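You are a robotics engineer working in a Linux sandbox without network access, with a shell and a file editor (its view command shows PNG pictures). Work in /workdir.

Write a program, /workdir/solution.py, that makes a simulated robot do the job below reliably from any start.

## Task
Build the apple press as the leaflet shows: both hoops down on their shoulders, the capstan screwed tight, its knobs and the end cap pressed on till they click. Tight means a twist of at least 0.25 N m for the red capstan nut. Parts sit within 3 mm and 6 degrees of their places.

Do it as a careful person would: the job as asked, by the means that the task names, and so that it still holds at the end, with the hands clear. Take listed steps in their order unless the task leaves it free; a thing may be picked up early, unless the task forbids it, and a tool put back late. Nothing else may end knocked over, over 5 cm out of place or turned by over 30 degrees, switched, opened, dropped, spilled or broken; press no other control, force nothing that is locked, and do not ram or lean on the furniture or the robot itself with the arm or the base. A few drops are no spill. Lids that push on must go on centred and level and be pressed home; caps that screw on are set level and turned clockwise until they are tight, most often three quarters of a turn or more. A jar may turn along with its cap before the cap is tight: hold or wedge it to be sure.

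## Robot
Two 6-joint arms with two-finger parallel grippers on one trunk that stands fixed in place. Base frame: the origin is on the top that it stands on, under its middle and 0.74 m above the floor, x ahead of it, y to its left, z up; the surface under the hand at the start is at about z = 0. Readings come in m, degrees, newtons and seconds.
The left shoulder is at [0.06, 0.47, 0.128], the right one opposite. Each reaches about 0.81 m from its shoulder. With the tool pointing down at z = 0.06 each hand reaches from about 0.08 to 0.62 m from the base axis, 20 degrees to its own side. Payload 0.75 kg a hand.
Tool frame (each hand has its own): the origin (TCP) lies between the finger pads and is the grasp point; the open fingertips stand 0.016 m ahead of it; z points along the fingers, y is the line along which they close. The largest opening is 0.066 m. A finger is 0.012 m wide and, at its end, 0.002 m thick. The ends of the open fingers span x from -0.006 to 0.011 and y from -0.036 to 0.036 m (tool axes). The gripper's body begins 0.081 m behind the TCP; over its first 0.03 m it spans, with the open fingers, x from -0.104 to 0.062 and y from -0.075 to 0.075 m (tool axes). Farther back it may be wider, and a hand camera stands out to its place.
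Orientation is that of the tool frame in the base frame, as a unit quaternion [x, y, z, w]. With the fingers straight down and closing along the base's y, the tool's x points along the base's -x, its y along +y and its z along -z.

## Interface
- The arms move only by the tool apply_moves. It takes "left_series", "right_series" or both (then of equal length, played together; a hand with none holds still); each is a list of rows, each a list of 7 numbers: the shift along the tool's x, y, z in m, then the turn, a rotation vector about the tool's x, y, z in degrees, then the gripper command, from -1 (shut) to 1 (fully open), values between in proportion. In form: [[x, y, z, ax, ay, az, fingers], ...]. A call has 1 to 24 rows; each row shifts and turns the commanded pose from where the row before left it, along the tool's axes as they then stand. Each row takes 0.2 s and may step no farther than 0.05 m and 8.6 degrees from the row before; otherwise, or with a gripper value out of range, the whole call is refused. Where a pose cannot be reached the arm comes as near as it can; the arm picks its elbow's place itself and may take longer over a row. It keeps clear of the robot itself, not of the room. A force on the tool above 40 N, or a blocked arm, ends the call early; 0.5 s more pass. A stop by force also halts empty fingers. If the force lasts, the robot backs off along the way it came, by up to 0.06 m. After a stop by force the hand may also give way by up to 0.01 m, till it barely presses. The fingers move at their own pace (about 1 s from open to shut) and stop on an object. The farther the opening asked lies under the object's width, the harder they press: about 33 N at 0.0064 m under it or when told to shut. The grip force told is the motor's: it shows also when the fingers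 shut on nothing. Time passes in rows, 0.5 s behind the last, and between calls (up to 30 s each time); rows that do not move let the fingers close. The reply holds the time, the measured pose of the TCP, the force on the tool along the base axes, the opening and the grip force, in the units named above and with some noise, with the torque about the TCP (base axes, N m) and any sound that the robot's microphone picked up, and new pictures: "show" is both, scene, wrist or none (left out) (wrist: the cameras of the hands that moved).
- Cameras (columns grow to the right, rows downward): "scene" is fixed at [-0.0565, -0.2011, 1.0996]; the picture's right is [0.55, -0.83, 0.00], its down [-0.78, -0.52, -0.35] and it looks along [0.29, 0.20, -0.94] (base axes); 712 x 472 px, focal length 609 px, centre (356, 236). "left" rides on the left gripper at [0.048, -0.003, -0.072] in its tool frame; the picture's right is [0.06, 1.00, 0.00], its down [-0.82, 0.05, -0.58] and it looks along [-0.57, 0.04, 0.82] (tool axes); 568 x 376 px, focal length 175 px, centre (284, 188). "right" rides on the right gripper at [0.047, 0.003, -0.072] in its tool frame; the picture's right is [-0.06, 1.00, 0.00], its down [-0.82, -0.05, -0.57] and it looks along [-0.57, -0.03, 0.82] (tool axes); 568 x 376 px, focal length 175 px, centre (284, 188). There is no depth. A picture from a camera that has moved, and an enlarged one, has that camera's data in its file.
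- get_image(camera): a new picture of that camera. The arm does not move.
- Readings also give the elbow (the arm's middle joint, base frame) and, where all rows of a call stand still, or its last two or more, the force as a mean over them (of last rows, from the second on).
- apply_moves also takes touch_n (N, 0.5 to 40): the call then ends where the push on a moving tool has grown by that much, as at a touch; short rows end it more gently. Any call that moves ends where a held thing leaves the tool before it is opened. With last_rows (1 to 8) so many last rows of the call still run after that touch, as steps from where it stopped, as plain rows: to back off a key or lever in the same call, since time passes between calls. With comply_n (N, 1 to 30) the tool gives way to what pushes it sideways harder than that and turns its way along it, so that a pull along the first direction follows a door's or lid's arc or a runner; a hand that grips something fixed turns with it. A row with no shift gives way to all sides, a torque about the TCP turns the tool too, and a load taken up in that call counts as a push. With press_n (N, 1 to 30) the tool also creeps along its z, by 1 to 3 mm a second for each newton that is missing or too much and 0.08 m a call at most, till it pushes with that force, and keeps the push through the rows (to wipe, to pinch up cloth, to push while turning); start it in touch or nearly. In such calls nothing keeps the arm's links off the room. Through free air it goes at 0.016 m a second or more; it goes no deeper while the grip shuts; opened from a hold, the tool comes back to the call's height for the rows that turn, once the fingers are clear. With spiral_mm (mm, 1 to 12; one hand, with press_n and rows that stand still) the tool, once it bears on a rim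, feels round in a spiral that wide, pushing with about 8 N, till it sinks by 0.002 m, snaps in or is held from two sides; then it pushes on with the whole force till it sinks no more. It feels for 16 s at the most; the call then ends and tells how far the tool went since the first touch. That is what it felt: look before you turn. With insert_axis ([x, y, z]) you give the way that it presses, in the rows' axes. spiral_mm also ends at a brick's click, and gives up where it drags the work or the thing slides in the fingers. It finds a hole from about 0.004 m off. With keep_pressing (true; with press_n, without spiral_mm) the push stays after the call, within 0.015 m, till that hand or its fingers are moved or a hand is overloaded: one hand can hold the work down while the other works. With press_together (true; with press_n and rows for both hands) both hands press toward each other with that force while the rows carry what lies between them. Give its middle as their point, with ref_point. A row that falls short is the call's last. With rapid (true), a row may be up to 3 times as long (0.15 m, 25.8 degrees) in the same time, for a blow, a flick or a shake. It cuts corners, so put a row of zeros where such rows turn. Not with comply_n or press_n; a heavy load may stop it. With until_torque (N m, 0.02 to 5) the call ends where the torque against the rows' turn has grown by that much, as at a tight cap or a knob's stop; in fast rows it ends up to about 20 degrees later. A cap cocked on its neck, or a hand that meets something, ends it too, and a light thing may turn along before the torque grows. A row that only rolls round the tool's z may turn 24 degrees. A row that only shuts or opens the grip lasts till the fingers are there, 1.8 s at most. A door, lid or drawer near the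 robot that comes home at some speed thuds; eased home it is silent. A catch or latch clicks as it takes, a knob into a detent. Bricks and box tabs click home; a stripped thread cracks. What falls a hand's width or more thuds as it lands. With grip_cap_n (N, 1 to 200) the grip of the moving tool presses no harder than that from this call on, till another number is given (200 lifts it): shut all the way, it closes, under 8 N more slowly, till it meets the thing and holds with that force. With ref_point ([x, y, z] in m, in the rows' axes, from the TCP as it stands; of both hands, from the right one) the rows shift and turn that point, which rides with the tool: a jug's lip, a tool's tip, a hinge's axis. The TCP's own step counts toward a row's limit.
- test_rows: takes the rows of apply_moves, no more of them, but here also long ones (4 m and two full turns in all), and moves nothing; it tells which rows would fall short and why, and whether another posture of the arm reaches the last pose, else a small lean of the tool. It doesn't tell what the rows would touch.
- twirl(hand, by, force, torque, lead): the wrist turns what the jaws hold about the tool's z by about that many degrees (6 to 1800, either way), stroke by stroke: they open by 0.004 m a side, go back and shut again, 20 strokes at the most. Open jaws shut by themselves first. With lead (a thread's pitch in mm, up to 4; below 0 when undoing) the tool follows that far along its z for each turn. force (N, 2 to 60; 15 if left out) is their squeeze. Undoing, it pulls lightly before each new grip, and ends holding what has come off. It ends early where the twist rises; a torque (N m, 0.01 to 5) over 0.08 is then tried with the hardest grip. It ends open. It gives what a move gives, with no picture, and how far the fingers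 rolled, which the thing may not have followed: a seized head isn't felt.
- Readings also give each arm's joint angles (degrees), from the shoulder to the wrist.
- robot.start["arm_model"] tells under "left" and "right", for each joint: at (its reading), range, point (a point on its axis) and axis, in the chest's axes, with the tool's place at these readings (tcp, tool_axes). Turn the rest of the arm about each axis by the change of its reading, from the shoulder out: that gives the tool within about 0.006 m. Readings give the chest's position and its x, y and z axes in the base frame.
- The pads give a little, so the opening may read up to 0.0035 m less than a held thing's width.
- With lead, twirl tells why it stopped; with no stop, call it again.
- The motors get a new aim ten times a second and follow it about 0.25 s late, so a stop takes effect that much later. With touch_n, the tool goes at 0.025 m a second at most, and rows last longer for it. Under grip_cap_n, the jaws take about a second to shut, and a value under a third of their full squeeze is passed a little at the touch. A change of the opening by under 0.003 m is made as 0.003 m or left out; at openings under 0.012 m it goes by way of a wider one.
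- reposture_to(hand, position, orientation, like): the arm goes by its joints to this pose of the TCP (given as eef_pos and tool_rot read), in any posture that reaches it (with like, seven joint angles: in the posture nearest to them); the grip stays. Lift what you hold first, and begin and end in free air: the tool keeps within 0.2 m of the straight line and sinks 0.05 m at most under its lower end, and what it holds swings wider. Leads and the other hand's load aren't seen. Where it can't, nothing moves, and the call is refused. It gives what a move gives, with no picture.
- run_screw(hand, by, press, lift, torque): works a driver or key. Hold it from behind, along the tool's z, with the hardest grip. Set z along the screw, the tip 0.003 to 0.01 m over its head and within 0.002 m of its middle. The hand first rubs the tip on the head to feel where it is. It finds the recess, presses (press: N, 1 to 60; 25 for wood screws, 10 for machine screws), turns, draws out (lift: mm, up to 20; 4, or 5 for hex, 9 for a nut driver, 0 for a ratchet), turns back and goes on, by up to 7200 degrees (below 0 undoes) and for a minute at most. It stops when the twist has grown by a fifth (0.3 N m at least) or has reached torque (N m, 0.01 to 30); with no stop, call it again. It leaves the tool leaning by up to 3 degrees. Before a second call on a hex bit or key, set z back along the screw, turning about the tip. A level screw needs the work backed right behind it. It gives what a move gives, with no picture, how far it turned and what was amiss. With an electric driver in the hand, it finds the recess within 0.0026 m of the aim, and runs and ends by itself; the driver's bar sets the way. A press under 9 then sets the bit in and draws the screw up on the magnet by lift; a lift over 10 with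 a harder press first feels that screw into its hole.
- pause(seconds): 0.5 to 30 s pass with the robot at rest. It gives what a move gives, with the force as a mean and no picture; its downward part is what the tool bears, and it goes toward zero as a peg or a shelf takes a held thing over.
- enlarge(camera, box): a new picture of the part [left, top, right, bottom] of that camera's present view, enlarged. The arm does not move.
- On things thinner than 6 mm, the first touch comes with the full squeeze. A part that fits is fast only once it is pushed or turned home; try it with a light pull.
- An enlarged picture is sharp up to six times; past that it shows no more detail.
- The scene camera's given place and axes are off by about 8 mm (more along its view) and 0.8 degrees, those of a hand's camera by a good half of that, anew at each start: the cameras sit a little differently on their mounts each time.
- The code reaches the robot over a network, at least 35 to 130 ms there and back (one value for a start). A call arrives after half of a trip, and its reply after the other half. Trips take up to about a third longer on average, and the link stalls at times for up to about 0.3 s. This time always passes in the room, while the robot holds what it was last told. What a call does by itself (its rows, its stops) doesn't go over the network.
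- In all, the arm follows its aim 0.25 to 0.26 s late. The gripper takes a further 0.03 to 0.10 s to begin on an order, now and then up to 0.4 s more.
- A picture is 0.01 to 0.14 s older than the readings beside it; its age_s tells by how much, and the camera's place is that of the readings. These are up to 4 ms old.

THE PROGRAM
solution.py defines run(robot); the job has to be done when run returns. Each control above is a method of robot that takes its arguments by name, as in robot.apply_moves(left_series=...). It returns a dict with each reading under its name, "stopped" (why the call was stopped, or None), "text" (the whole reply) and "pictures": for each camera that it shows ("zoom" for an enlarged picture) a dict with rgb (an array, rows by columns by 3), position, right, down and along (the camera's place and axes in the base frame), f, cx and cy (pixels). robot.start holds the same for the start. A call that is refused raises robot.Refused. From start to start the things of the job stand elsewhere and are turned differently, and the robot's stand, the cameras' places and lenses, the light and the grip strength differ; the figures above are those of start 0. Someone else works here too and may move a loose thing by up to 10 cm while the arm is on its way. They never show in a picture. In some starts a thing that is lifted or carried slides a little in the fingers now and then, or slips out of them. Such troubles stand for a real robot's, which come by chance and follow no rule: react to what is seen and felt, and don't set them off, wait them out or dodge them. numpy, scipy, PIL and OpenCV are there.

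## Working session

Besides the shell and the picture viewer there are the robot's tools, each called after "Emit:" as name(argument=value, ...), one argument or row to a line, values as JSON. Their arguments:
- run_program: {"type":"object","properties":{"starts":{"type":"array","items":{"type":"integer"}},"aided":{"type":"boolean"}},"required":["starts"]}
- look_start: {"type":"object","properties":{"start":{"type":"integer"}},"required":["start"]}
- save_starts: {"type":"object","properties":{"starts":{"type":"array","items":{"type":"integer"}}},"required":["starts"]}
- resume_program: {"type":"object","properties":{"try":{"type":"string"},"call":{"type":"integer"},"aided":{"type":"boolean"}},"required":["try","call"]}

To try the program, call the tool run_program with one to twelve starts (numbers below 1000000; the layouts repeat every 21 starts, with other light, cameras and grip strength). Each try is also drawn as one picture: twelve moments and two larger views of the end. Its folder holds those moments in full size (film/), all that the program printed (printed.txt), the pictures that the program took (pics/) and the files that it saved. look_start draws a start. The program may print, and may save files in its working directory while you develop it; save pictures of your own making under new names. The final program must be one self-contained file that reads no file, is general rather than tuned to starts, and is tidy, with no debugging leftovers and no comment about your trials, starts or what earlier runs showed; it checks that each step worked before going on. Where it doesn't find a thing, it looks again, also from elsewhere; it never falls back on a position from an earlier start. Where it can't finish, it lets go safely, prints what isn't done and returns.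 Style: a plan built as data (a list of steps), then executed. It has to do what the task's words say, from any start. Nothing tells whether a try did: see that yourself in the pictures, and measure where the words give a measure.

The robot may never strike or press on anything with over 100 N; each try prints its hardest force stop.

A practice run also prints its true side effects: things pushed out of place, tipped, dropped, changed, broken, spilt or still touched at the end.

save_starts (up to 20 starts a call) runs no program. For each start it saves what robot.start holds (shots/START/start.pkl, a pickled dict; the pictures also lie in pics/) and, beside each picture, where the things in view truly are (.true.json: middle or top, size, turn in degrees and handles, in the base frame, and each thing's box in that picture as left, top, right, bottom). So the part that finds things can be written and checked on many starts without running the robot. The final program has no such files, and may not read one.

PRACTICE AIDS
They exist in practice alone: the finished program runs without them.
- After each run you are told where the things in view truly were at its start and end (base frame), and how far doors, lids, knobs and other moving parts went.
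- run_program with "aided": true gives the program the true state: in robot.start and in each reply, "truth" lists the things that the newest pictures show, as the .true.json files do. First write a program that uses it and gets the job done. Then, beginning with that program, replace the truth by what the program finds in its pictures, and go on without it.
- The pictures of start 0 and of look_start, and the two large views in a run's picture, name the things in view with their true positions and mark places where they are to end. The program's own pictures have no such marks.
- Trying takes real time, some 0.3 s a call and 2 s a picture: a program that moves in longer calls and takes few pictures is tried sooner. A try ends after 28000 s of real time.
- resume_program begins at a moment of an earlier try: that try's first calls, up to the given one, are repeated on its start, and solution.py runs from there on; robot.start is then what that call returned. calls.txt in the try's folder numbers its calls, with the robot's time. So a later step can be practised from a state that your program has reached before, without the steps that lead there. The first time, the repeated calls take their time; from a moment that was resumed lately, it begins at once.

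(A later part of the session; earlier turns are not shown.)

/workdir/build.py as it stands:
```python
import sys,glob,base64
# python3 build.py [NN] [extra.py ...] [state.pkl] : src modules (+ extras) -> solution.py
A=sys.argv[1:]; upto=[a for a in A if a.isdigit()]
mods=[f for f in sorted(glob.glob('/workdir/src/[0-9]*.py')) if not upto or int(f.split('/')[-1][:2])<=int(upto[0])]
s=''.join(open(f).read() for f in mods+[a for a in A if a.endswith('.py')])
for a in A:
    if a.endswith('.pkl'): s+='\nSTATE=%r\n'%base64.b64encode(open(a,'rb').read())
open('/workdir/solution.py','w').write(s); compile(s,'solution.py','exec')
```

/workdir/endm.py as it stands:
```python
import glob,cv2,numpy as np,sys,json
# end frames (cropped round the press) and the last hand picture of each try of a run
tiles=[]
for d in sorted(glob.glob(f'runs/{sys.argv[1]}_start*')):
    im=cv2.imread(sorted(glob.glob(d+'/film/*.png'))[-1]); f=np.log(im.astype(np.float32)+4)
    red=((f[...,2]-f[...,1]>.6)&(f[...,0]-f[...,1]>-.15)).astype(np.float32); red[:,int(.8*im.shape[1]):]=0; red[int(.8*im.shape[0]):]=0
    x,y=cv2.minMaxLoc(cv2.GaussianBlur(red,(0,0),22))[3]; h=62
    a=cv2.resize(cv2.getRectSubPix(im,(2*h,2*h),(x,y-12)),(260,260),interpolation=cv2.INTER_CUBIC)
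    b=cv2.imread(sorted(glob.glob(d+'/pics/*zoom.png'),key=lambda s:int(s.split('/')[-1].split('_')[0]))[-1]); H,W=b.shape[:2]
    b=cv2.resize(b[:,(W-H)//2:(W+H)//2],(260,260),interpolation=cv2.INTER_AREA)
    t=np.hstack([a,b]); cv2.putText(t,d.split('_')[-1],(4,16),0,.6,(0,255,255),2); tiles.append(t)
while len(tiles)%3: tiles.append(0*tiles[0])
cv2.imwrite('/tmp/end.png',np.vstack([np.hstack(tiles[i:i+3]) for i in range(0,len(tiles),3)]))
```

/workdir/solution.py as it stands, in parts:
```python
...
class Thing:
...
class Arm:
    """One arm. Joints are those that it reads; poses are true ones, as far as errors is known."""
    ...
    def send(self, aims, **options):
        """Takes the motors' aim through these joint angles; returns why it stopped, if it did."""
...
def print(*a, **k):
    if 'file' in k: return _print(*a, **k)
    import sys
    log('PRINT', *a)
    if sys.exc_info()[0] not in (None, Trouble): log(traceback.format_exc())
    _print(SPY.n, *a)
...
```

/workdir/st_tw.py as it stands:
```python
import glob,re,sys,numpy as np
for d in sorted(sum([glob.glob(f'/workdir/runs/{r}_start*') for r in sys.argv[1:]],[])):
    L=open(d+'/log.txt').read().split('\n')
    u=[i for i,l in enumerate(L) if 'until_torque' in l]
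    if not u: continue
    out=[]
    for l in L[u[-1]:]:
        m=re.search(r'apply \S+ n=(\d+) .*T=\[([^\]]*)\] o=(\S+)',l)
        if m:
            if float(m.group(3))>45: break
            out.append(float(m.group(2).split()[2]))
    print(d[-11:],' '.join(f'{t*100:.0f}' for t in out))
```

Emit:
run_program(
  starts=[76,83,38,74,86,87,88,89,90,91,92,93],
)

```text
start 76: the program ran to its end; ended at 1705 s after 930 calls; force stops 0; side effects: none; picture: runs/057_start76/film.png
truly, at the start (base frame, m): red press pan middle [0.368, 0.048, 0.086], turned -95.0 degrees; oak stave middle [0.084, 0.222, 0.049], turned 84.0 degrees; oak stave middle [0.129, 0.209, 0.049], turned 18.0 degrees; oak stave middle [0.274, 0.446, 0.049], turned -120.0 degrees; oak stave middle [0.121, 0.156, 0.049], turned -73.0 degrees; oak stave middle [0.545, 0.34, 0.049], turned -147.0 degrees; oak stave middle [0.153, 0.265, 0.049], turned 30.0 degrees; oak stave middle [0.393, 0.484, 0.049], turned 63.0 degrees; oak stave middle [0.106, 0.334, 0.049], turned -105.0 degrees; steel drain plate middle [0.115, -0.092, 0.009], turned 55.0 degrees; black hoop middle [0.11, -0.239, 0.009], turned 95.0 degrees; silver hoop middle [0.405, 0.356, 0.007], turned -93.0 degrees; wooden press plate middle [0.321, -0.178, 0.014], turned -88.0 degrees; round beech block middle [0.365, 0.206, 0.014], turned -47.0 degrees; round beech block middle [0.455, 0.21, 0.014], turned -76.0 degrees; brass thrust washer middle [0.511, 0.034, 0.005], turned 178.0 degrees
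truly, at the end (base frame, m): red press pan middle [0.368, 0.048, 0.086], turned -95.0 degrees; oak stave middle [0.373, -0.008, 0.075], turned 175.0 degrees; oak stave middle [0.433, 0.042, 0.075], turned -95.0 degrees; oak stave middle [0.323, 0.052, 0.075], turned 85.0 degrees; oak stave middle [0.413, 0.004, 0.075], turned -140.0 degrees; oak stave middle [0.343, 0.089, 0.075], turned 40.0 degrees; oak stave middle [0.336, 0.011, 0.075], turned 130.0 degrees; oak stave middle [0.421, 0.082, 0.075], turned -50.0 degrees; oak stave middle [0.383, 0.102, 0.075], turned -4.0 degrees; steel drain plate middle [0.379, 0.047, 0.035], turned 129.0 degrees; black hoop middle [0.379, 0.047, 0.067], turned 121.0 degrees; silver hoop middle [0.377, 0.046, 0.107], turned -127.0 degrees; wooden press plate middle [0.379, 0.047, 0.058], turned -9.0 degrees; round beech block middle [0.379, 0.046, 0.114], turned -98.0 degrees; round beech block middle [0.378, 0.047, 0.086], turned -126.0 degrees; brass thrust washer middle [0.378, 0.046, 0.132], turned -108.0 degrees
228 stave 3: the stave slipped out of the fingers
925 BUILT

start 83: the program ran to its end; ended at 1628 s after 911 calls; force stops 0; side effects: none; picture: runs/057_start83/film.png
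truly, at the start (base frame, m): red press pan middle [0.399, -0.035, 0.086], turned -98.0 degrees; oak stave middle [0.105, 0.149, 0.049], turned -176.0 degrees; oak stave middle [0.189, -0.005, 0.049], turned -65.0 degrees; oak stave middle [0.241, -0.05, 0.049], turned -105.0 degrees; oak stave middle [0.21, 0.061, 0.049], turned -144.0 degrees; oak stave middle [0.244, 0.004, 0.049], turned 100.0 degrees; oak stave middle [0.499, 0.205, 0.049], turned 48.0 degrees; oak stave middle [0.105, 0.315, 0.049], turned -62.0 degrees; oak stave middle [0.157, 0.115, 0.049], turned 92.0 degrees; steel drain plate middle [0.198, -0.166, 0.009], turned -82.0 degrees; black hoop middle [0.309, -0.444, 0.009], turned 170.0 degrees; silver hoop middle [0.515, 0.323, 0.007], turned -6.0 degrees; wooden press plate middle [0.356, -0.246, 0.014], turned -62.0 degrees; round beech block middle [0.359, 0.112, 0.014], turned -81.0 degrees; round beech block middle [0.46, 0.142, 0.014], turned -77.0 degrees; brass thrust washer middle [0.48, -0.268, 0.005], turned -146.0 degrees
truly, at the end (base frame, m): red press pan middle [0.399, -0.035, 0.086], turned -99.0 degrees; oak stave middle [0.364, -0.069, 0.075], turned 127.0 degrees; oak stave middle [0.464, -0.045, 0.075], turned -98.0 degrees; oak stave middle [0.442, -0.081, 0.075], turned -144.0 degrees; oak stave middle [0.401, -0.092, 0.075], turned 171.0 degrees; oak stave middle [0.355, -0.028, 0.075], turned 81.0 degrees; oak stave middle [0.417, 0.018, 0.075], turned -9.0 degrees; oak stave middle [0.453, -0.004, 0.075], turned -54.0 degrees; oak stave middle [0.376, 0.008, 0.075], turned 36.0 degrees; black hoop middle [0.409, -0.036, 0.067], turned 164.0 degrees; silver hoop middle [0.409, -0.036, 0.107], turned 1.0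 degrees; wooden press plate middle [0.408, -0.037, 0.058], turned -101.0 degrees; round beech block middle [0.409, -0.037, 0.114], turned -86.0 degrees; round beech block middle [0.409, -0.036, 0.086], turned -59.0 degrees; brass thrust washer middle [0.409, -0.037, 0.132], turned -94.0 degrees; red capstan nut middle [0.409, -0.037, 0.153], turned 7.0 degrees
906 BUILT

start 38: the program ran to its end; ended at 1546 s after 854 calls; force stops 0; side effects: none; picture: runs/057_start38/film.png
truly, at the start (base frame, m): red press pan middle [0.334, -0.037, 0.086], turned -94.0 degrees; oak stave middle [0.424, 0.278, 0.049], turned 57.0 degrees; oak stave middle [0.364, 0.262, 0.049], turned -141.0 degrees; oak stave middle [0.481, 0.339, 0.049], turned 101.0 degrees; oak stave middle [0.145, 0.282, 0.049], turned 10.0 degrees; oak stave middle [0.096, 0.138, 0.049], turned 28.0 degrees; oak stave middle [0.089, 0.057, 0.049], turned -169.0 degrees; oak stave middle [0.148, 0.135, 0.049], turned 72.0 degrees; oak stave middle [0.478, -0.111, 0.049], turned 24.0 degrees; steel drain plate middle [0.095, -0.225, 0.009], turned -100.0 degrees; black hoop middle [0.26, -0.365, 0.009], turned 17.0 degrees; silver hoop middle [0.474, 0.178, 0.007], turned 92.0 degrees; wooden press plate middle [0.346, -0.204, 0.014], turned -69.0 degrees; round beech block middle [0.362, 0.154, 0.014], turned -74.0 degrees; round beech block middle [0.5, 0.033, 0.014], turned -108.0 degrees; brass thrust washer middle [0.444, -0.338, 0.005], turned 51.0 degrees
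truly, at the end (base frame, m): red press pan middle [0.334, -0.037, 0.086], turned -94.0 degrees; oak stave middle [0.348, 0.018, 0.075], turned -4.0 degrees; oak stave middle [0.4, -0.041, 0.075], turned -94.0 degrees; oak stave middle [0.289, -0.033, 0.075], turned 85.0 degrees; oak stave middle [0.386, -0.001, 0.075], turned -49.0 degrees; oak stave middle [0.302, -0.073, 0.075], turned 131.0 degrees; oak stave middle [0.34, -0.092, 0.075], turned 176.0 degrees; oak stave middle [0.308, 0.005, 0.075], turned 41.0 degrees; oak stave middle [0.38, -0.079, 0.075], turned -139.0 degrees; steel drain plate middle [0.343, -0.037, 0.035], turned -74.0 degrees; black hoop middle [0.344, -0.036, 0.067], turned -18.0 degrees; silver hoop middle [0.345, -0.036, 0.107], turned 102.0 degrees; wooden press plate middle [0.344, -0.037, 0.058], turned -104.0 degrees; round beech block middle [0.344, -0.037, 0.114], turned -138.0 degrees; round beech block middle [0.345, -0.038, 0.086], turned -87.0 degrees; brass thrust washer middle [0.344, -0.037, 0.132], turned 106.0 degrees
226 stave 4: the stave slipped out of the fingers
849 BUILT

start 74: the program ran to its end; ended at 1983 s after 1117 calls; force stops 0; side effects: none; picture: runs/057_start74/film.png
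truly, at the start (base frame, m): red press pan middle [0.345, 0.01, 0.086], turned -90.0 degrees; oak stave middle [0.051, 0.348, 0.049], turned 52.0 degrees; oak stave middle [0.106, 0.013, 0.049], turned 108.0 degrees; oak stave middle [0.143, -0.094, 0.049], turned -8.0 degrees; oak stave middle [0.043, 0.14, 0.049], turned 101.0 degrees; oak stave middle [0.16, 0.206, 0.049], turned 160.0 degrees; oak stave middle [0.509, 0.069, 0.049], turned 52.0 degrees; oak stave middle [0.442, 0.268, 0.049], turned -74.0 degrees; oak stave middle [0.167, -0.029, 0.049], turned -116.0 degrees; steel drain plate middle [0.225, -0.164, 0.009], turned -82.0 degrees; black hoop middle [0.309, -0.311, 0.009], turned -76.0 degrees; silver hoop middle [0.488, 0.389, 0.007], turned -165.0 degrees; wooden press plate middle [0.344, -0.155, 0.014], turned -88.0 degrees; round beech block middle [0.402, 0.161, 0.014], turned 169.0 degrees; round beech block middle [0.45, -0.154, 0.014], turned 167.0 degrees; brass thrust washer middle [0.485, -0.023, 0.005], turned 115.0 degrees
truly, at the end (base frame, m): red press pan middle [0.345, 0.01, 0.086], turned -90.0 degrees; oak stave middle [0.394, 0.049, 0.075], turned -45.0 degrees; oak stave middle [0.41, 0.01, 0.075], turned -90.0 degrees; oak stave middle [0.355, -0.046, 0.075], turned 180.0 degrees; oak stave middle [0.316, 0.049, 0.075], turned 45.0 degrees; oak stave middle [0.3, 0.01, 0.075], turned 90.0 degrees; oak stave middle [0.316, -0.029, 0.075], turned 135.0 degrees; oak stave middle [0.355, 0.065, 0.075], turned 0.0 degrees; oak stave middle [0.394, -0.029, 0.075], turned -135.0 degrees; steel drain plate middle [0.355, 0.01, 0.035], turned -38.0 degrees; black hoop middle [0.355, 0.01, 0.067], turned -106.0 degrees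; silver hoop middle [0.354, 0.01, 0.107], turned 167.0 degrees; wooden press plate middle [0.355, 0.01, 0.058], turned -132.0 degrees; round beech block middle [0.355, 0.01, 0.114], turned -159.0 degrees; round beech block middle [0.355, 0.009, 0.086], turned -163.0 degrees; brass thrust washer middle [0.354, 0.01, 0.132], turned 59.0 degrees
256 stave 5: the stave slipped out of the fingers
346 stave 7: the fingers did not get round the stave
412 stave 8: the stave slipped out of the fingers
677 capstan: the capstan slipped out of the fingers
1112 BUILT

start 86: the program ran to its end; ended at 1470 s after 807 calls; force stops 0; side effects: none; picture: runs/057_start86/film.png
truly, at the start (base frame, m): red press pan middle [0.345, 0.06, 0.086], turned -90.0 degrees; oak stave middle [0.341, 0.466, 0.049], turned -132.0 degrees; oak stave middle [0.423, 0.41, 0.049], turned 31.0 degrees; oak stave middle [0.522, 0.177, 0.049], turned -155.0 degrees; oak stave middle [0.191, 0.078, 0.049], turned -27.0 degrees; oak stave middle [0.061, 0.222, 0.049], turned 118.0 degrees; oak stave middle [0.218, 0.498, 0.049], turned 41.0 degrees; oak stave middle [0.09, 0.0, 0.049], turned 117.0 degrees; oak stave middle [0.357, 0.342, 0.049], turned -179.0 degrees; steel drain plate middle [0.217, -0.116, 0.009], turned -72.0 degrees; black hoop middle [0.307, -0.354, 0.009], turned -143.0 degrees; silver hoop middle [0.46, 0.279, 0.007], turned 83.0 degrees; wooden press plate middle [0.375, -0.191, 0.014], turned 109.0 degrees; round beech block middle [0.141, 0.177, 0.014], turned 33.0 degrees; round beech block middle [0.517, 0.002, 0.014], turned -174.0 degrees; brass thrust washer middle [0.333, -0.073, 0.005], turned -32.0 degrees
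truly, at the end (base frame, m): red press pan middle [0.345, 0.06, 0.086], turned -90.0 degrees; oak stave middle [0.394, 0.099, 0.075], turned -45.0 degrees; oak stave middle [0.411, 0.06, 0.075], turned -90.0 degrees; oak stave middle [0.316, 0.021, 0.075], turned 134.0 degrees; oak stave middle [0.394, 0.021, 0.075], turned -135.0 degrees; oak stave middle [0.355, 0.005, 0.075], turned 180.0 degrees; oak stave middle [0.355, 0.115, 0.075], turned 0.0 degrees; oak stave middle [0.316, 0.099, 0.075], turned 45.0 degrees; oak stave middle [0.299, 0.06, 0.075], turned 90.0 degrees; steel drain plate middle [0.355, 0.06, 0.035], turned -58.0 degrees; black hoop middle [0.355, 0.061, 0.067], turned -157.0 degrees; silver hoop middle [0.355, 0.059, 0.107], turned 83.0 degrees; wooden press plate middle [0.355, 0.059, 0.058], turned -157.0 degrees; round beech block middle [0.354, 0.059, 0.086], turned 59.0 degrees; round beech block middle [0.355, 0.059, 0.114], turned 172.0 degrees; brass thrust washer middle [0.355, 0.059, 0.132], turned 61.0 degrees
495 washer: the washer slipped out of the fingers
802 BUILT

start 87: the program ran to its end; ended at 1768 s after 1003 calls; force stops 0; side effects: none; picture: runs/057_start87/film.png
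truly, at the start (base frame, m): red press pan middle [0.353, 0.02, 0.086], turned -87.0 degrees; oak stave middle [0.449, 0.16, 0.049], turned -39.0 degrees; oak stave middle [0.206, 0.086, 0.049], turned 49.0 degrees; oak stave middle [0.134, 0.113, 0.049], turned -152.0 degrees; oak stave middle [0.141, -0.143, 0.049], turned -85.0 degrees; oak stave middle [0.498, 0.203, 0.049], turned 85.0 degrees; oak stave middle [0.46, 0.26, 0.049], turned -93.0 degrees; oak stave middle [0.069, 0.149, 0.049], turned 82.0 degrees; oak stave middle [0.405, 0.27, 0.049], turned -77.0 degrees; steel drain plate middle [0.113, -0.017, 0.009], turned 20.0 degrees; black hoop middle [0.213, -0.32, 0.009], turned 162.0 degrees; silver hoop middle [0.445, 0.399, 0.007], turned -40.0 degrees; wooden press plate middle [0.435, -0.14, 0.014], turned -85.0 degrees; round beech block middle [0.37, 0.164, 0.014], turned -81.0 degrees; round beech block middle [0.504, 0.042, 0.014], turned -82.0 degrees; brass thrust washer middle [0.142, -0.201, 0.005], turned 88.0 degrees
truly, at the end (base frame, m): red press pan middle [0.353, 0.02, 0.086], turned -87.0 degrees; oak stave middle [0.4, 0.061, 0.075], turned -43.0 degrees; oak stave middle [0.308, 0.018, 0.075], turned 93.0 degrees; oak stave middle [0.404, -0.017, 0.075], turned -132.0 degrees; oak stave middle [0.366, -0.035, 0.075], turned -178.0 degrees; oak stave middle [0.325, -0.02, 0.075], turned 137.0 degrees; oak stave middle [0.419, 0.023, 0.075], turned -87.0 degrees; oak stave middle [0.322, 0.058, 0.075], turned 48.0 degrees; oak stave middle [0.36, 0.076, 0.075], turned 2.0 degrees; steel drain plate middle [0.363, 0.02, 0.035], turned 96.0 degrees; black hoop middle [0.364, 0.02, 0.067], turned 107.0 degrees; silver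 hoop middle [0.363, 0.021, 0.107], turned -65.0 degrees; wooden press plate middle [0.363, 0.02, 0.058], turned -98.0 degrees; round beech block middle [0.364, 0.02, 0.086], turned -62.0 degrees; round beech block middle [0.363, 0.021, 0.114], turned -22.0 degrees; brass thrust washer middle [0.363, 0.02, 0.132], turned 134.0 degrees
998 BUILT

start 88: the program ran to its end; ended at 1696 s after 939 calls; force stops 0; side effects: none; picture: runs/057_start88/film.png
truly, at the start (base frame, m): red press pan middle [0.345, 0.01, 0.086], turned -90.0 degrees; oak stave middle [0.022, 0.102, 0.049], turned -141.0 degrees; oak stave middle [0.435, 0.432, 0.049], turned 138.0 degrees; oak stave middle [0.15, -0.024, 0.049], turned 90.0 degrees; oak stave middle [0.206, 0.067, 0.049], turned 64.0 degrees; oak stave middle [0.114, 0.072, 0.049], turned 31.0 degrees; oak stave middle [0.435, 0.196, 0.049], turned -164.0 degrees; oak stave middle [0.219, 0.383, 0.049], turned 170.0 degrees; oak stave middle [0.109, 0.123, 0.049], turned -141.0 degrees; steel drain plate middle [0.435, -0.23, 0.009], turned -96.0 degrees; black hoop middle [0.164, -0.301, 0.009], turned 145.0 degrees; silver hoop middle [0.427, 0.301, 0.007], turned -92.0 degrees; wooden press plate middle [0.312, -0.159, 0.014], turned 3.0 degrees; round beech block middle [0.343, 0.442, 0.014], turned 85.0 degrees; round beech block middle [0.493, -0.052, 0.014], turned -20.0 degrees; brass thrust washer middle [0.491, 0.201, 0.005], turned -7.0 degrees
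truly, at the end (base frame, m): red press pan middle [0.345, 0.01, 0.086], turned -90.0 degrees; oak stave middle [0.355, 0.066, 0.075], turned 0.0 degrees; oak stave middle [0.394, 0.049, 0.075], turned -45.0 degrees; oak stave middle [0.3, 0.01, 0.075], turned 90.0 degrees; oak stave middle [0.316, 0.05, 0.075], turned 46.0 degrees; oak stave middle [0.41, 0.01, 0.075], turned -90.0 degrees; oak stave middle [0.355, -0.045, 0.075], turned 180.0 degrees; oak stave middle [0.316, -0.029, 0.075], turned 135.0 degrees; oak stave middle [0.394, -0.029, 0.075], turned -135.0 degrees; steel drain plate middle [0.356, 0.01, 0.035], turned -32.0 degrees; black hoop middle [0.356, 0.011, 0.067], turned -172.0 degrees; silver hoop middle [0.354, 0.01, 0.107], turned -120.0 degrees; wooden press plate middle [0.355, 0.009, 0.058], turned 65.0 degrees; round beech block middle [0.355, 0.01, 0.114], turned -3.0 degrees; round beech block middle [0.355, 0.011, 0.086], turned -34.0 degrees; brass thrust washer middle [0.355, 0.01, 0.132], turned -68.0 degrees
934 BUILT

start 89: the program ran to its end; ended at 1572 s after 838 calls; force stops 0; side effects: none; picture: runs/057_start89/film.png
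truly, at the start (base frame, m): red press pan middle [0.351, 0.061, 0.086], turned -91.0 degrees; oak stave middle [0.066, 0.17, 0.049], turned -60.0 degrees; oak stave middle [0.458, 0.472, 0.049], turned 52.0 degrees; oak stave middle [0.219, 0.27, 0.057], turned -90.0 degrees; oak stave middle [0.133, 0.265, 0.049], turned -114.0 degrees; oak stave middle [0.267, 0.495, 0.049], turned -50.0 degrees; oak stave middle [0.415, 0.22, 0.049], turned -7.0 degrees; oak stave middle [0.36, 0.201, 0.049], turned -160.0 degrees; oak stave middle [0.349, 0.485, 0.049], turned 44.0 degrees; steel drain plate middle [0.136, -0.069, 0.009], turned -33.0 degrees; black hoop middle [0.226, -0.354, 0.009], turned -92.0 degrees; silver hoop middle [0.428, 0.348, 0.007], turned -92.0 degrees; wooden press plate middle [0.27, -0.166, 0.014], turned 86.0 degrees; round beech block middle [0.032, 0.305, 0.014], turned 45.0 degrees; round beech block middle [0.495, 0.161, 0.014], turned -94.0 degrees; brass thrust washer middle [0.478, -0.119, 0.005], turned -126.0 degrees
truly, at the end (base frame, m): red press pan middle [0.351, 0.061, 0.086], turned -91.0 degrees; oak stave middle [0.4, 0.022, 0.075], turned -136.0 degrees; oak stave middle [0.321, 0.023, 0.075], turned 133.0 degrees; oak stave middle [0.323, 0.101, 0.075], turned 44.0 degrees; oak stave middle [0.417, 0.061, 0.075], turned -91.0 degrees; oak stave middle [0.306, 0.062, 0.075], turned 89.0 degrees; oak stave middle [0.362, 0.117, 0.075], turned -1.0 degrees; oak stave middle [0.36, 0.006, 0.075], turned 179.0 degrees; oak stave middle [0.401, 0.1, 0.075], turned -46.0 degrees; black hoop middle [0.362, 0.062, 0.067], turned 179.0 degrees; silver hoop middle [0.36, 0.062, 0.107], turned -167.0 degrees; wooden press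 plate middle [0.361, 0.062, 0.058], turned 108.0 degrees; round beech block middle [0.361, 0.061, 0.114], turned 121.0 degrees; round beech block middle [0.362, 0.062, 0.086], turned -139.0 degrees; brass thrust washer middle [0.361, 0.062, 0.132], turned -65.0 degrees; red capstan nut middle [0.361, 0.061, 0.153], turned -167.0 degrees
833 BUILT

start 90: the program ran to its end; ended at 1507 s after 788 calls; force stops 0; side effects: none; picture: runs/057_start90/film.png
truly, at the start (base frame, m): red press pan middle [0.245, -0.04, 0.086], turned -90.0 degrees; oak stave middle [-0.051, 0.302, 0.049], turned -18.0 degrees; oak stave middle [0.04, 0.267, 0.049], turned -88.0 degrees; oak stave middle [0.055, 0.176, 0.049], turned -70.0 degrees; oak stave middle [0.263, 0.12, 0.049], turned -153.0 degrees; oak stave middle [0.308, 0.174, 0.049], turned 66.0 degrees; oak stave middle [0.153, 0.254, 0.057], turned -72.0 degrees; oak stave middle [0.406, 0.058, 0.049], turned 126.0 degrees; oak stave middle [0.409, -0.112, 0.049], turned -97.0 degrees; steel drain plate middle [0.145, -0.208, 0.009], turned -86.0 degrees; black hoop middle [0.265, -0.354, 0.009], turned 67.0 degrees; silver hoop middle [0.44, 0.287, 0.007], turned 37.0 degrees; wooden press plate middle [0.3, -0.204, 0.014], turned -86.0 degrees; round beech block middle [0.212, 0.349, 0.014], turned 116.0 degrees; round beech block middle [0.338, 0.101, 0.014], turned 140.0 degrees; brass thrust washer middle [0.1, -0.109, 0.005], turned 82.0 degrees
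truly, at the end (base frame, m): red press pan middle [0.245, -0.04, 0.086], turned -90.0 degrees; oak stave middle [0.2, -0.04, 0.075], turned 90.0 degrees; oak stave middle [0.31, -0.04, 0.075], turned -90.0 degrees; oak stave middle [0.255, -0.095, 0.075], turned 180.0 degrees; oak stave middle [0.294, -0.001, 0.075], turned -45.0 degrees; oak stave middle [0.216, -0.079, 0.075], turned 135.0 degrees; oak stave middle [0.255, 0.015, 0.075], turned 0.0 degrees; oak stave middle [0.216, 0.0, 0.075], turned 45.0 degrees; oak stave middle [0.294, -0.079, 0.075], turned -135.0 degrees; steel drain plate middle [0.255, -0.04, 0.035], turned -141.0 degrees; black hoop middle [0.255, -0.039, 0.067], turned 37.0 degrees; silver hoop middle [0.254, -0.04, 0.107], turned -7.0 degrees; wooden press plate middle [0.255, -0.04, 0.058], turned 18.0 degrees; round beech block middle [0.255, -0.04, 0.114], turned -170.0 degrees; round beech block middle [0.256, -0.04, 0.086], turned 76.0 degrees; brass thrust washer middle [0.255, -0.04, 0.132], turned 54.0 degrees
783 BUILT

start 91: the program ran to its end; ended at 1546 s after 835 calls; force stops 0; side effects: none; picture: runs/057_start91/film.png
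truly, at the start (base frame, m): red press pan middle [0.357, -0.041, 0.086], turned -91.0 degrees; oak stave middle [0.158, 0.172, 0.049], turned -149.0 degrees; oak stave middle [0.114, 0.245, 0.049], turned 86.0 degrees; oak stave middle [0.137, -0.069, 0.049], turned 171.0 degrees; oak stave middle [0.069, 0.287, 0.049], turned 1.0 degrees; oak stave middle [0.424, 0.134, 0.049], turned -76.0 degrees; oak stave middle [0.007, 0.102, 0.049], turned 80.0 degrees; oak stave middle [0.17, 0.237, 0.049], turned 178.0 degrees; oak stave middle [0.213, -0.05, 0.049], turned -140.0 degrees; steel drain plate middle [0.123, 0.091, 0.009], turned -3.0 degrees; black hoop middle [0.271, -0.44, 0.009], turned 125.0 degrees; silver hoop middle [0.525, 0.258, 0.007], turned -2.0 degrees; wooden press plate middle [0.347, -0.229, 0.014], turned -88.0 degrees; round beech block middle [0.356, 0.14, 0.014], turned -80.0 degrees; round beech block middle [0.505, 0.106, 0.014], turned 136.0 degrees; brass thrust washer middle [0.201, -0.244, 0.005], turned 128.0 degrees
truly, at the end (base frame, m): red press pan middle [0.357, -0.041, 0.086], turned -91.0 degrees; oak stave middle [0.368, 0.014, 0.075], turned -1.0 degrees; oak stave middle [0.33, -0.001, 0.075], turned 44.0 degrees; oak stave middle [0.406, -0.081, 0.075], turned -136.0 degrees; oak stave middle [0.408, -0.003, 0.075], turned -46.0 degrees; oak stave middle [0.423, -0.042, 0.075], turned -92.0 degrees; oak stave middle [0.312, -0.04, 0.075], turned 89.0 degrees; oak stave middle [0.327, -0.079, 0.075], turned 134.0 degrees; oak stave middle [0.366, -0.096, 0.075], turned 179.0 degrees; steel drain plate middle [0.367, -0.041, 0.035], turned -5.0 degrees; black hoop middle [0.367, -0.04, 0.067], turned 124.0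 degrees; silver hoop middle [0.368, -0.04, 0.107], turned 13.0 degrees; wooden press plate middle [0.368, -0.041, 0.058], turned -120.0 degrees; round beech block middle [0.367, -0.041, 0.114], turned -123.0 degrees; round beech block middle [0.367, -0.041, 0.086], turned 95.0 degrees; brass thrust washer middle [0.368, -0.041, 0.132], turned 109.0 degrees
830 BUILT

start 92: the program ran to its end; ended at 1520 s after 822 calls; force stops 0; side effects: none; picture: runs/057_start92/film.png
truly, at the start (base frame, m): red press pan middle [0.354, -0.038, 0.086], turned -87.0 degrees; oak stave middle [0.093, 0.292, 0.049], turned 178.0 degrees; oak stave middle [0.504, 0.086, 0.049], turned -107.0 degrees; oak stave middle [0.128, 0.025, 0.049], turned 130.0 degrees; oak stave middle [0.161, 0.169, 0.049], turned 5.0 degrees; oak stave middle [0.042, 0.17, 0.049], turned -79.0 degrees; oak stave middle [0.522, -0.024, 0.049], turned 68.0 degrees; oak stave middle [0.291, 0.17, 0.057], turned -90.0 degrees; oak stave middle [0.083, 0.239, 0.049], turned 52.0 degrees; steel drain plate middle [0.477, -0.256, 0.009], turned 93.0 degrees; black hoop middle [0.352, -0.375, 0.009], turned -89.0 degrees; silver hoop middle [0.471, 0.3, 0.007], turned -96.0 degrees; wooden press plate middle [0.333, -0.244, 0.014], turned -80.0 degrees; round beech block middle [0.418, 0.109, 0.014], turned 100.0 degrees; round beech block middle [0.516, 0.185, 0.014], turned -94.0 degrees; brass thrust washer middle [0.183, -0.128, 0.005], turned -69.0 degrees
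truly, at the end (base frame, m): red press pan middle [0.354, -0.037, 0.086], turned -87.0 degrees; oak stave middle [0.327, -0.078, 0.075], turned 139.0 degrees; oak stave middle [0.42, -0.034, 0.075], turned -87.0 degrees; oak stave middle [0.405, -0.074, 0.075], turned -132.0 degrees; oak stave middle [0.401, 0.004, 0.075], turned -42.0 degrees; oak stave middle [0.367, -0.092, 0.075], turned -177.0 degrees; oak stave middle [0.323, 0.0, 0.075], turned 48.0 degrees; oak stave middle [0.361, 0.019, 0.075], turned 3.0 degrees; oak stave middle [0.309, -0.039, 0.075], turned 93.0 degrees; steel drain plate middle [0.364, -0.037, 0.035], turned 109.0 degrees; black hoop middle [0.364, -0.036, 0.067], turned -103.0 degrees; silver hoop middle [0.364, -0.036, 0.107], turned -64.0 degrees; wooden press plate middle [0.364, -0.036, 0.058], turned -102.0 degrees; round beech block middle [0.364, -0.037, 0.114], turned 115.0 degrees; round beech block middle [0.364, -0.037, 0.086], turned -74.0 degrees; brass thrust washer middle [0.365, -0.037, 0.132], turned -97.0 degrees
817 BUILT

start 93: the program ran to its end; ended at 1587 s after 818 calls; force stops 0; side effects: none; picture: runs/057_start93/film.png
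truly, at the start (base frame, m): red press pan middle [0.346, 0.075, 0.086], turned -88.0 degrees; oak stave middle [0.098, 0.149, 0.049], turned -129.0 degrees; oak stave middle [0.194, -0.003, 0.049], turned -161.0 degrees; oak stave middle [0.057, 0.229, 0.049], turned 162.0 degrees; oak stave middle [0.156, 0.242, 0.049], turned 4.0 degrees; oak stave middle [0.152, 0.111, 0.049], turned 164.0 degrees; oak stave middle [0.441, 0.25, 0.049], turned 71.0 degrees; oak stave middle [0.37, 0.404, 0.049], turned 56.0 degrees; oak stave middle [0.213, 0.079, 0.049], turned 83.0 degrees; steel drain plate middle [0.174, -0.113, 0.009], turned -71.0 degrees; black hoop middle [0.151, -0.27, 0.009], turned 113.0 degrees; silver hoop middle [0.516, 0.451, 0.007], turned 127.0 degrees; wooden press plate middle [0.469, -0.276, 0.014], turned -59.0 degrees; round beech block middle [0.361, 0.232, 0.014], turned -100.0 degrees; round beech block middle [0.506, 0.245, 0.014], turned 57.0 degrees; brass thrust washer middle [0.42, -0.148, 0.005], turned 61.0 degrees
truly, at the end (base frame, m): red press pan middle [0.346, 0.075, 0.086], turned -88.0 degrees; oak stave middle [0.396, 0.037, 0.075], turned -133.0 degrees; oak stave middle [0.358, 0.02, 0.075], turned -178.0 degrees; oak stave middle [0.318, 0.035, 0.075], turned 136.0 degrees; oak stave middle [0.411, 0.077, 0.075], turned -88.0 degrees; oak stave middle [0.3, 0.074, 0.075], turned 91.0 degrees; oak stave middle [0.394, 0.116, 0.075], turned -43.0 degrees; oak stave middle [0.355, 0.131, 0.075], turned 1.0 degrees; oak stave middle [0.316, 0.114, 0.075], turned 47.0 degrees; steel drain plate middle [0.355, 0.075, 0.035], turned -85.0 degrees; black hoop middle [0.356, 0.075, 0.067], turned 172.0 degrees; silver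 hoop middle [0.356, 0.075, 0.107], turned 68.0 degrees; wooden press plate middle [0.356, 0.075, 0.058], turned 25.0 degrees; round beech block middle [0.356, 0.075, 0.114], turned -146.0 degrees; round beech block middle [0.356, 0.075, 0.086], turned 10.0 degrees; brass thrust washer middle [0.357, 0.076, 0.132], turned 122.0 degrees
813 BUILT
```

```bash
cd /workdir; md5sum solution.py old/final_057.py; ls runs | tail -14; echo; grep -c "reconsider" runs/057_*/log.txt; grep "reconsider.*True" runs/057_*/log.txt | cut -c1-160; grep -h "reconsider stave\|reconsider capstan\|reconsider block" runs/057_*/log.txt | cut -c1-140; echo; for d in runs/057_*; do echo $d snaps $(grep -c "heard.*snap" $d/log.txt); done; python3 st_tw.py 057 2>&1 | tail -14 | cut -c1-170; python3 endm.py 057
```

```text
7548d822db0fe6468671aa0c0a10b280  solution.py
9e1cd6f3f59e8394933a70f49612690e  old/final_057.py
056_start84
056_start85
057_start38
057_start74
057_start76
057_start83
057_start86
057_start87
057_start88
057_start89
057_start90
057_start91
057_start92
057_start93

runs/057_start38/log.txt:4
runs/057_start74/log.txt:5
runs/057_start76/log.txt:2
runs/057_start83/log.txt:2
runs/057_start86/log.txt:2
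runs/057_start87/log.txt:2
runs/057_start88/log.txt:2
runs/057_start89/log.txt:2
runs/057_start90/log.txt:3
runs/057_start91/log.txt:2
runs/057_start92/log.txt:2
runs/057_start93/log.txt:3
runs/057_start38/log.txt:355 564s reconsider stave True [141.96 266.31   0.56][ 64.84 -71.23  65.43] xup 1.0
355 564s reconsider stave True [141.96 266.31   0.56][ 64.84 -71.23  65.43] xup 1.0
362 581s reconsider stave False [140.31 262.79   0.56][ 64.87 -71.21  65.47] xup 1.0
441 674s reconsider stave False [474.35  58.99  21.96][ 49.64  85.72 -45.09] xup -1.0
468 727s reconsider stave False [174.56 -83.05  21.96][ 49.97  85.59 -45.39] xup -1.0
381 648s reconsider stave False [406.5  456.05   0.  ][120.98 -12.65 120.98] xup 1.0

runs/057_start38 snaps 3
runs/057_start74 snaps 3
runs/057_start76 snaps 3
runs/057_start83 snaps 3
runs/057_start86 snaps 3
runs/057_start87 snaps 3
runs/057_start88 snaps 3
runs/057_start89 snaps 3
runs/057_start90 snaps 3
runs/057_start91 snaps 3
runs/057_start92 snaps 3
runs/057_start93 snaps 3
057_start38 -36 34 48 56 60 53 49 50 37 40 37 35 36 34 37 34 30 27 25 25 21 20 20 11 4 14 21 47 65 77 91 93 102 113 110 119 128 138 144 149 155 40
057_start74 3 53 64 69 85 95 99 104 113 122 127 141 140 149 157 60
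057_start76 4 62 57 60 53 50 44 43 43 42 37 37 30 32 24 30 24 22 16 12 12 7 20 29 73 84 90 99 108 112 125 130 136 122 150 163 170 53
057_start83 -45 29 49 60 60 62 51 62 60 54 52 55 62 53 43 12 37 61 74 81 83 95 93 106 111 119 127 135 137 142 144 149 54
057_start86 -7 66 83 109 105 124 131 139 146 155 113 169 39
057_start87 -55 33 57 80 86 92 97 111 98 133 128 144 154 162 170 5
057_start88 -38 43 55 60 60 62 61 63 51 52 54 47 45 44 42 39 37 33 28 29 22 20 20 16 26 34 66 79 53 63 62 76 87 83 99 125 137 133 168 20
057_start89 -28 42 81 88 96 106 110 119 129 143 121 147 161 178 34
057_start90 -26 49 59 71 72 74 89 93 103 86 116 127 130 141 153 160 163 33
057_start91 7 52 81 90 92 99 105 114 121 129 138 145 161 164 44
057_start92 -23 33 60 51 51 41 44 28 39 38 35 33 35 25 29 27 25 23 2 9 14 7 17 21 28 44 67 78 82 91 96 101 110 113 127 137 144 148 148 50
057_start93 -29 44 57 62 63 60 61 57 54 60 63 68 75 85 86 92 104 114 120 115 140 148 154 164 67
```

View /tmp/end.png

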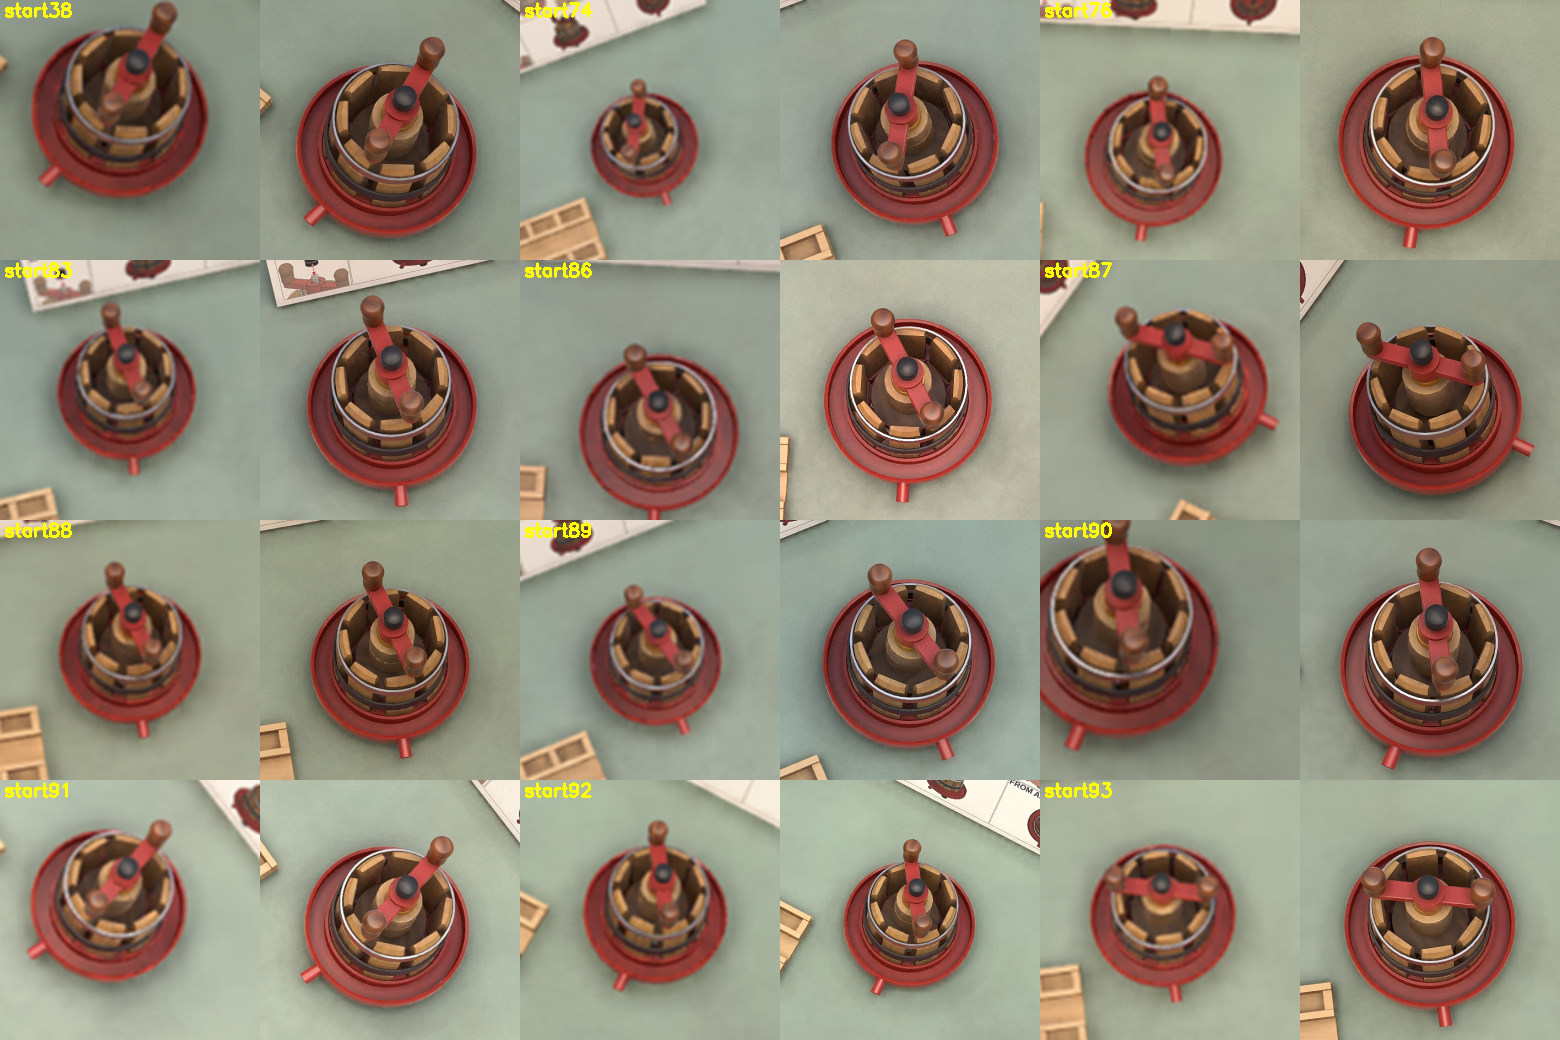

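```bash
cd /workdir && grep -E "TAKE|reconsider|PRINT|review|=====|sight stave|gauge" runs/057_start74/log.txt | awk '$1>=405 && $1<=500' | cut -c1-190; echo; grep -E "TAKE|reconsider|PRINT|review|=====|sight stave" runs/057_start38/log.txt | awk '$1>=348 && $1<=385' | cut -c1-190; echo; for d in runs/057_*; do a=$(grep -c "PRINT.*slipped" $d/log.txt); b=$(grep "apply" $d/log.txt | grep -c "left the tool"); echo $d slips $a told $b; done; grep -B4 "PRINT.*did not get round" runs/057_start74/log.txt | cut -c1-190
```

```text
409 634s gauge stave 0.49 [-3.86  0.42 15.74][-4.67 -9.47  3.53]
412 649s PRINT stave 8: the stave slipped out of the fingers
412 649s ===== clearing
436 660s review: lost [] new [('stave', 0.78, [500.0, 16.0, 8.0])] moved [0. 0. 0. 0. 0. 1. 0. 0. 0. 0.] missing []
436 660s TAKE left stave [476.82  56.73  21.96][ 49.6   85.74 -45.06] tool z [ 0.21 -0.36 -0.91] w 0.032100000000000004
440 674s review: lost [] new [] moved [3. 3.] missing []
441 674s reconsider stave False [474.35  58.99  21.96][ 49.64  85.72 -45.09] xup -1.0
441 674s sight stave 0.58 tool moved [-0.4   0.43  0.88] [-0.25 -0.47 -0.  ] thing [ 0.54 -0.64] 0.0
451 690s gauge stave 0.67 [-0.45  0.06 -0.38][ 1.44  0.52 -1.66]
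455 701s gauge stave 0.68 [ 0.   -0.01 -0.02][ 0.14 -0.02  0.03]
460 709s TAKE right stave [172.25 -81.21  21.96][ 49.52  85.77 -44.98] tool z [-0.29  0.5  -0.81] w 0.032100000000000004
467 727s review: lost [] new [] moved [3.] missing []
468 727s reconsider stave False [174.56 -83.05  21.96][ 49.97  85.59 -45.39] xup -1.0
468 727s sight stave 0.65 tool moved [-0.18 -0.26 -0.49] [ 0.95 -0.46  0.  ] thing [0.21 0.35] 0.1
475 739s gauge stave 0.77 [-0.54 -0.08 -0.26][-2.27 -0.03 -0.04]
479 749s gauge stave 0.86 [ 0.01 -0.01  0.02][0.02 0.03 0.04]
483 755s TAKE left stave [  60.4  -150.68    0.  ][0. 0. 0.] tool z [ 0.   -0.5  -0.87] w 0.011
490 773s review: lost [] new [] moved [7. 3.] missing []
491 773s sight stave 0.71 tool moved [0.01 0.32 0.26] [-0.28  0.05  0.  ] thing [-0.02 -0.46] -0.0
496 782s gauge stave 0.66 [-0.6   0.14  0.13][ 0.23 -0.05  0.21]
499 790s gauge stave 0.51 [-0.06 -0.02  0.09][-0.05  0.11 -0.01]

354 564s review: lost [] new [] moved [3.] missing []
355 564s reconsider stave True [141.96 266.31   0.56][ 64.84 -71.23  65.43] xup 1.0
355 564s TAKE left stave [141.96 266.31   0.56][ 64.84 -71.23  65.43] tool z [ 0.05  0.49 -0.87] w 0.032100000000000004
361 581s review: lost [] new [] moved [4.] missing []
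362 581s reconsider stave False [140.31 262.79   0.56][ 64.87 -71.21  65.47] xup 1.0
362 581s sight stave 0.62 tool moved [-0.01  0.01  2.36] [-0.71  0.09 -0.  ] thing [-0.02 -0.01] 0.0
383 622s ===== stave 8 done
383 622s TAKE right black hoop [ 261.08 -365.31   -0.  ][  -0.     -0.   -104.74] tool z [ 0.09  0.33 -0.94] w 0.003

runs/057_start38 slips 1 told 1
runs/057_start74 slips 3 told 3
runs/057_start76 slips 1 told 1
runs/057_start83 slips 0 told 0
runs/057_start86 slips 1 told 1
runs/057_start87 slips 0 told 0
runs/057_start88 slips 0 told 0
runs/057_start89 slips 0 told 0
runs/057_start90 slips 0 told 0
runs/057_start91 slips 0 told 0
runs/057_start92 slips 0 told 0
runs/057_start93 slips 0 told 0
345 546s   apply r n=5  p=[498.9  48.6 111.3] F=[4.  4.7 0.7] T=[-0.01  0.1  -0.03] o=24.8 
345 546s     miss [ 0.34 -0.86  1.89] q [-0.02 -0.37  0.43 -0.21 -0.32  0.19] at [49. 45. 51.  3. 44. -2.]
346 548s   apply r n=9 {'touch_n': 20} p=[509.9  60.4  85.3] F=[7.1 8.4 0.6] T=[-0.02  0.1  -0.03] o=24.8 
346 548s     miss [-0.2   0.95  7.42] q [ 0.07 -0.46 -0.34 -0.07  0.28  0.22] at [49. 51. 45.  3. 45. -2.]
346 548s PRINT stave 7: the fingers did not get round the stave
```

```bash
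cd /workdir && python3 build.py && python3 lint.py; md5sum solution.py old/final_057.py; diff old/final_056.py solution.py; grep -nE "open\(|pickle|import os|truth|imwrite|start [0-9]|trial" solution.py | head
cat > t_empty.py <<'EOF'
import glob,pickle,numpy as np, solution as S
start=pickle.load(open(sorted(glob.glob('shots/*/start.pkl'))[0],'rb'))
class R:
    def __init__(s): s.start=start
    def apply_moves(s,**k): return dict(start,left_opening=s.o,stopped=s.stop,text='')
r=R()
for o,load,stop in ((0.0,1,None),(0.0015,1,None),(0.0,0,None),(0.01,1,'a held thing left the tool'),(0.01,1,'force')):
    a=S.Arm(r,'left'); r.o,r.stop=o,stop; a.load=S.Thing(S.STAVE,np.eye(4)) if load else None
    try: out=a.send([a.aim])
    except S.Trouble as e: out=f'Trouble: {e}'
    print(o,load,stop,'->',out,'| load',bool(a.load))
EOF
python3 t_empty.py; rm -rf __pycache__; rm -rf old/src_057; cp -r src old/src_057
```

```text
2294 lines; longest [129, 129, 129, 129, 130, 130, 130, 130] 0
9e1cd6f3f59e8394933a70f49612690e  solution.py
9e1cd6f3f59e8394933a70f49612690e  old/final_057.py
508c508
< STAVE = Kind('stave', stave_mesh(), 'wood', 8, 1, tips=((90, 0), (-90, 0), (0, -90), (0, 83.6)),
---
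> STAVE = Kind('stave', stave_mesh(), 'wood', 8, 1, tips=((90, 0), (-90, 0), (0, -90), (0, 95.5)),
552c552
< WIDEST = 0.066
---
> WIDEST, EMPTY = 0.066, 0.0007       # openings: the largest, and one at which the fingers hold nothing
712c712,713
<             if stopped or 'out of reach' in self.reply['text']:
---
>             slipped = self.load and ('left the tool' in (stopped or '') or self.opening < EMPTY)
>             if stopped or slipped or 'out of reach' in self.reply['text']:
714,716c715
<                 if not stopped:
<                     raise Trouble('a place is out of reach')
<                 if self.load and 'left the tool' in stopped:
---
>                 if slipped:
718a718,719
>                 if not stopped:
>                     raise Trouble('a place is out of reach')
1348a1350
> LYING_SPREADS = [0.004, 0.004, 0.003, 0.1, 0.1, 0.1]
1489a1492,1511
>     def reconsider(self, picture, thing):
>         """Tries a lying part with any side up and either end first, flat or propped; tells whether it lies otherwise.
> 
>         A way to lie that shows more of the picture's edges beats one that only has the right outline.
>         """
>         middle, back, options = thing.middle, inv(picture.pose), []
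>         targets = [(picture, thing.kind.mesh, picture.covers + self.blockers(picture, middle, thing))]
>         for rest, flip in itertools.product(thing.kind.rests[1:], (0, np.pi)):
>             yaw = flip + np.arctan2(*thing.pose[1::-1, 2]) - np.arctan2(*rest[1::-1, 2])
>             guess = flat(*middle[:2], yaw, middle[2] - carry(rest, thing.kind.mesh.middle)[2]) @ rest
>             found = fit(targets, lambda x: [back @ about(middle, twist(x)) @ guess], LYING_SPREADS,
>                         narrowing(picture.span(0.012, thing.points)))
>             evidence = (found.score - 0.2 - 0.3 * np.linalg.norm(found.x[3:5])) * found.counts[0]
>             options.append((evidence, found.score, about(middle, twist(found.x)) @ guess))
>         _, score, pose = max(options, key=lambda option: option[0])
>         otherwise = score > SURE and np.abs(pose - thing.pose)[:3, [0, 2] if thing.kind is STAVE else 2].max() > 0.14
>         if otherwise:
>             thing.pose = pose
>         return otherwise
> 
1750c1772
<     """Grasps a loose thing and lifts it; tells whether it was still where the grasp was planned for."""
---
>     """Grasps a loose thing and lifts it; tells whether it lay as the grasp was planned for."""
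1758c1780,1783
<         if cell.sight(arm, cell.shoot(arm, thing.points, 12), thing) > DOUBTFUL:
---
>         picture = cell.shoot(arm, thing.points, 12)
>         if not thing.upright and cell.reconsider(picture, thing):
>             return False
>         if cell.sight(arm, picture, thing) > DOUBTFUL:
891:            self.reopen(before & silhouette(self.small, RACK_TOPS, self.back @ thing.pose))
893:    def reopen(self, tops):
0.0 1 None -> Trouble: the stave slipped out of the fingers | load False
0.0015 1 None -> None | load True
0.0 0 None -> None | load False
0.01 1 a held thing left the tool -> Trouble: the stave slipped out of the fingers | load False
0.01 1 force -> force | load True
```

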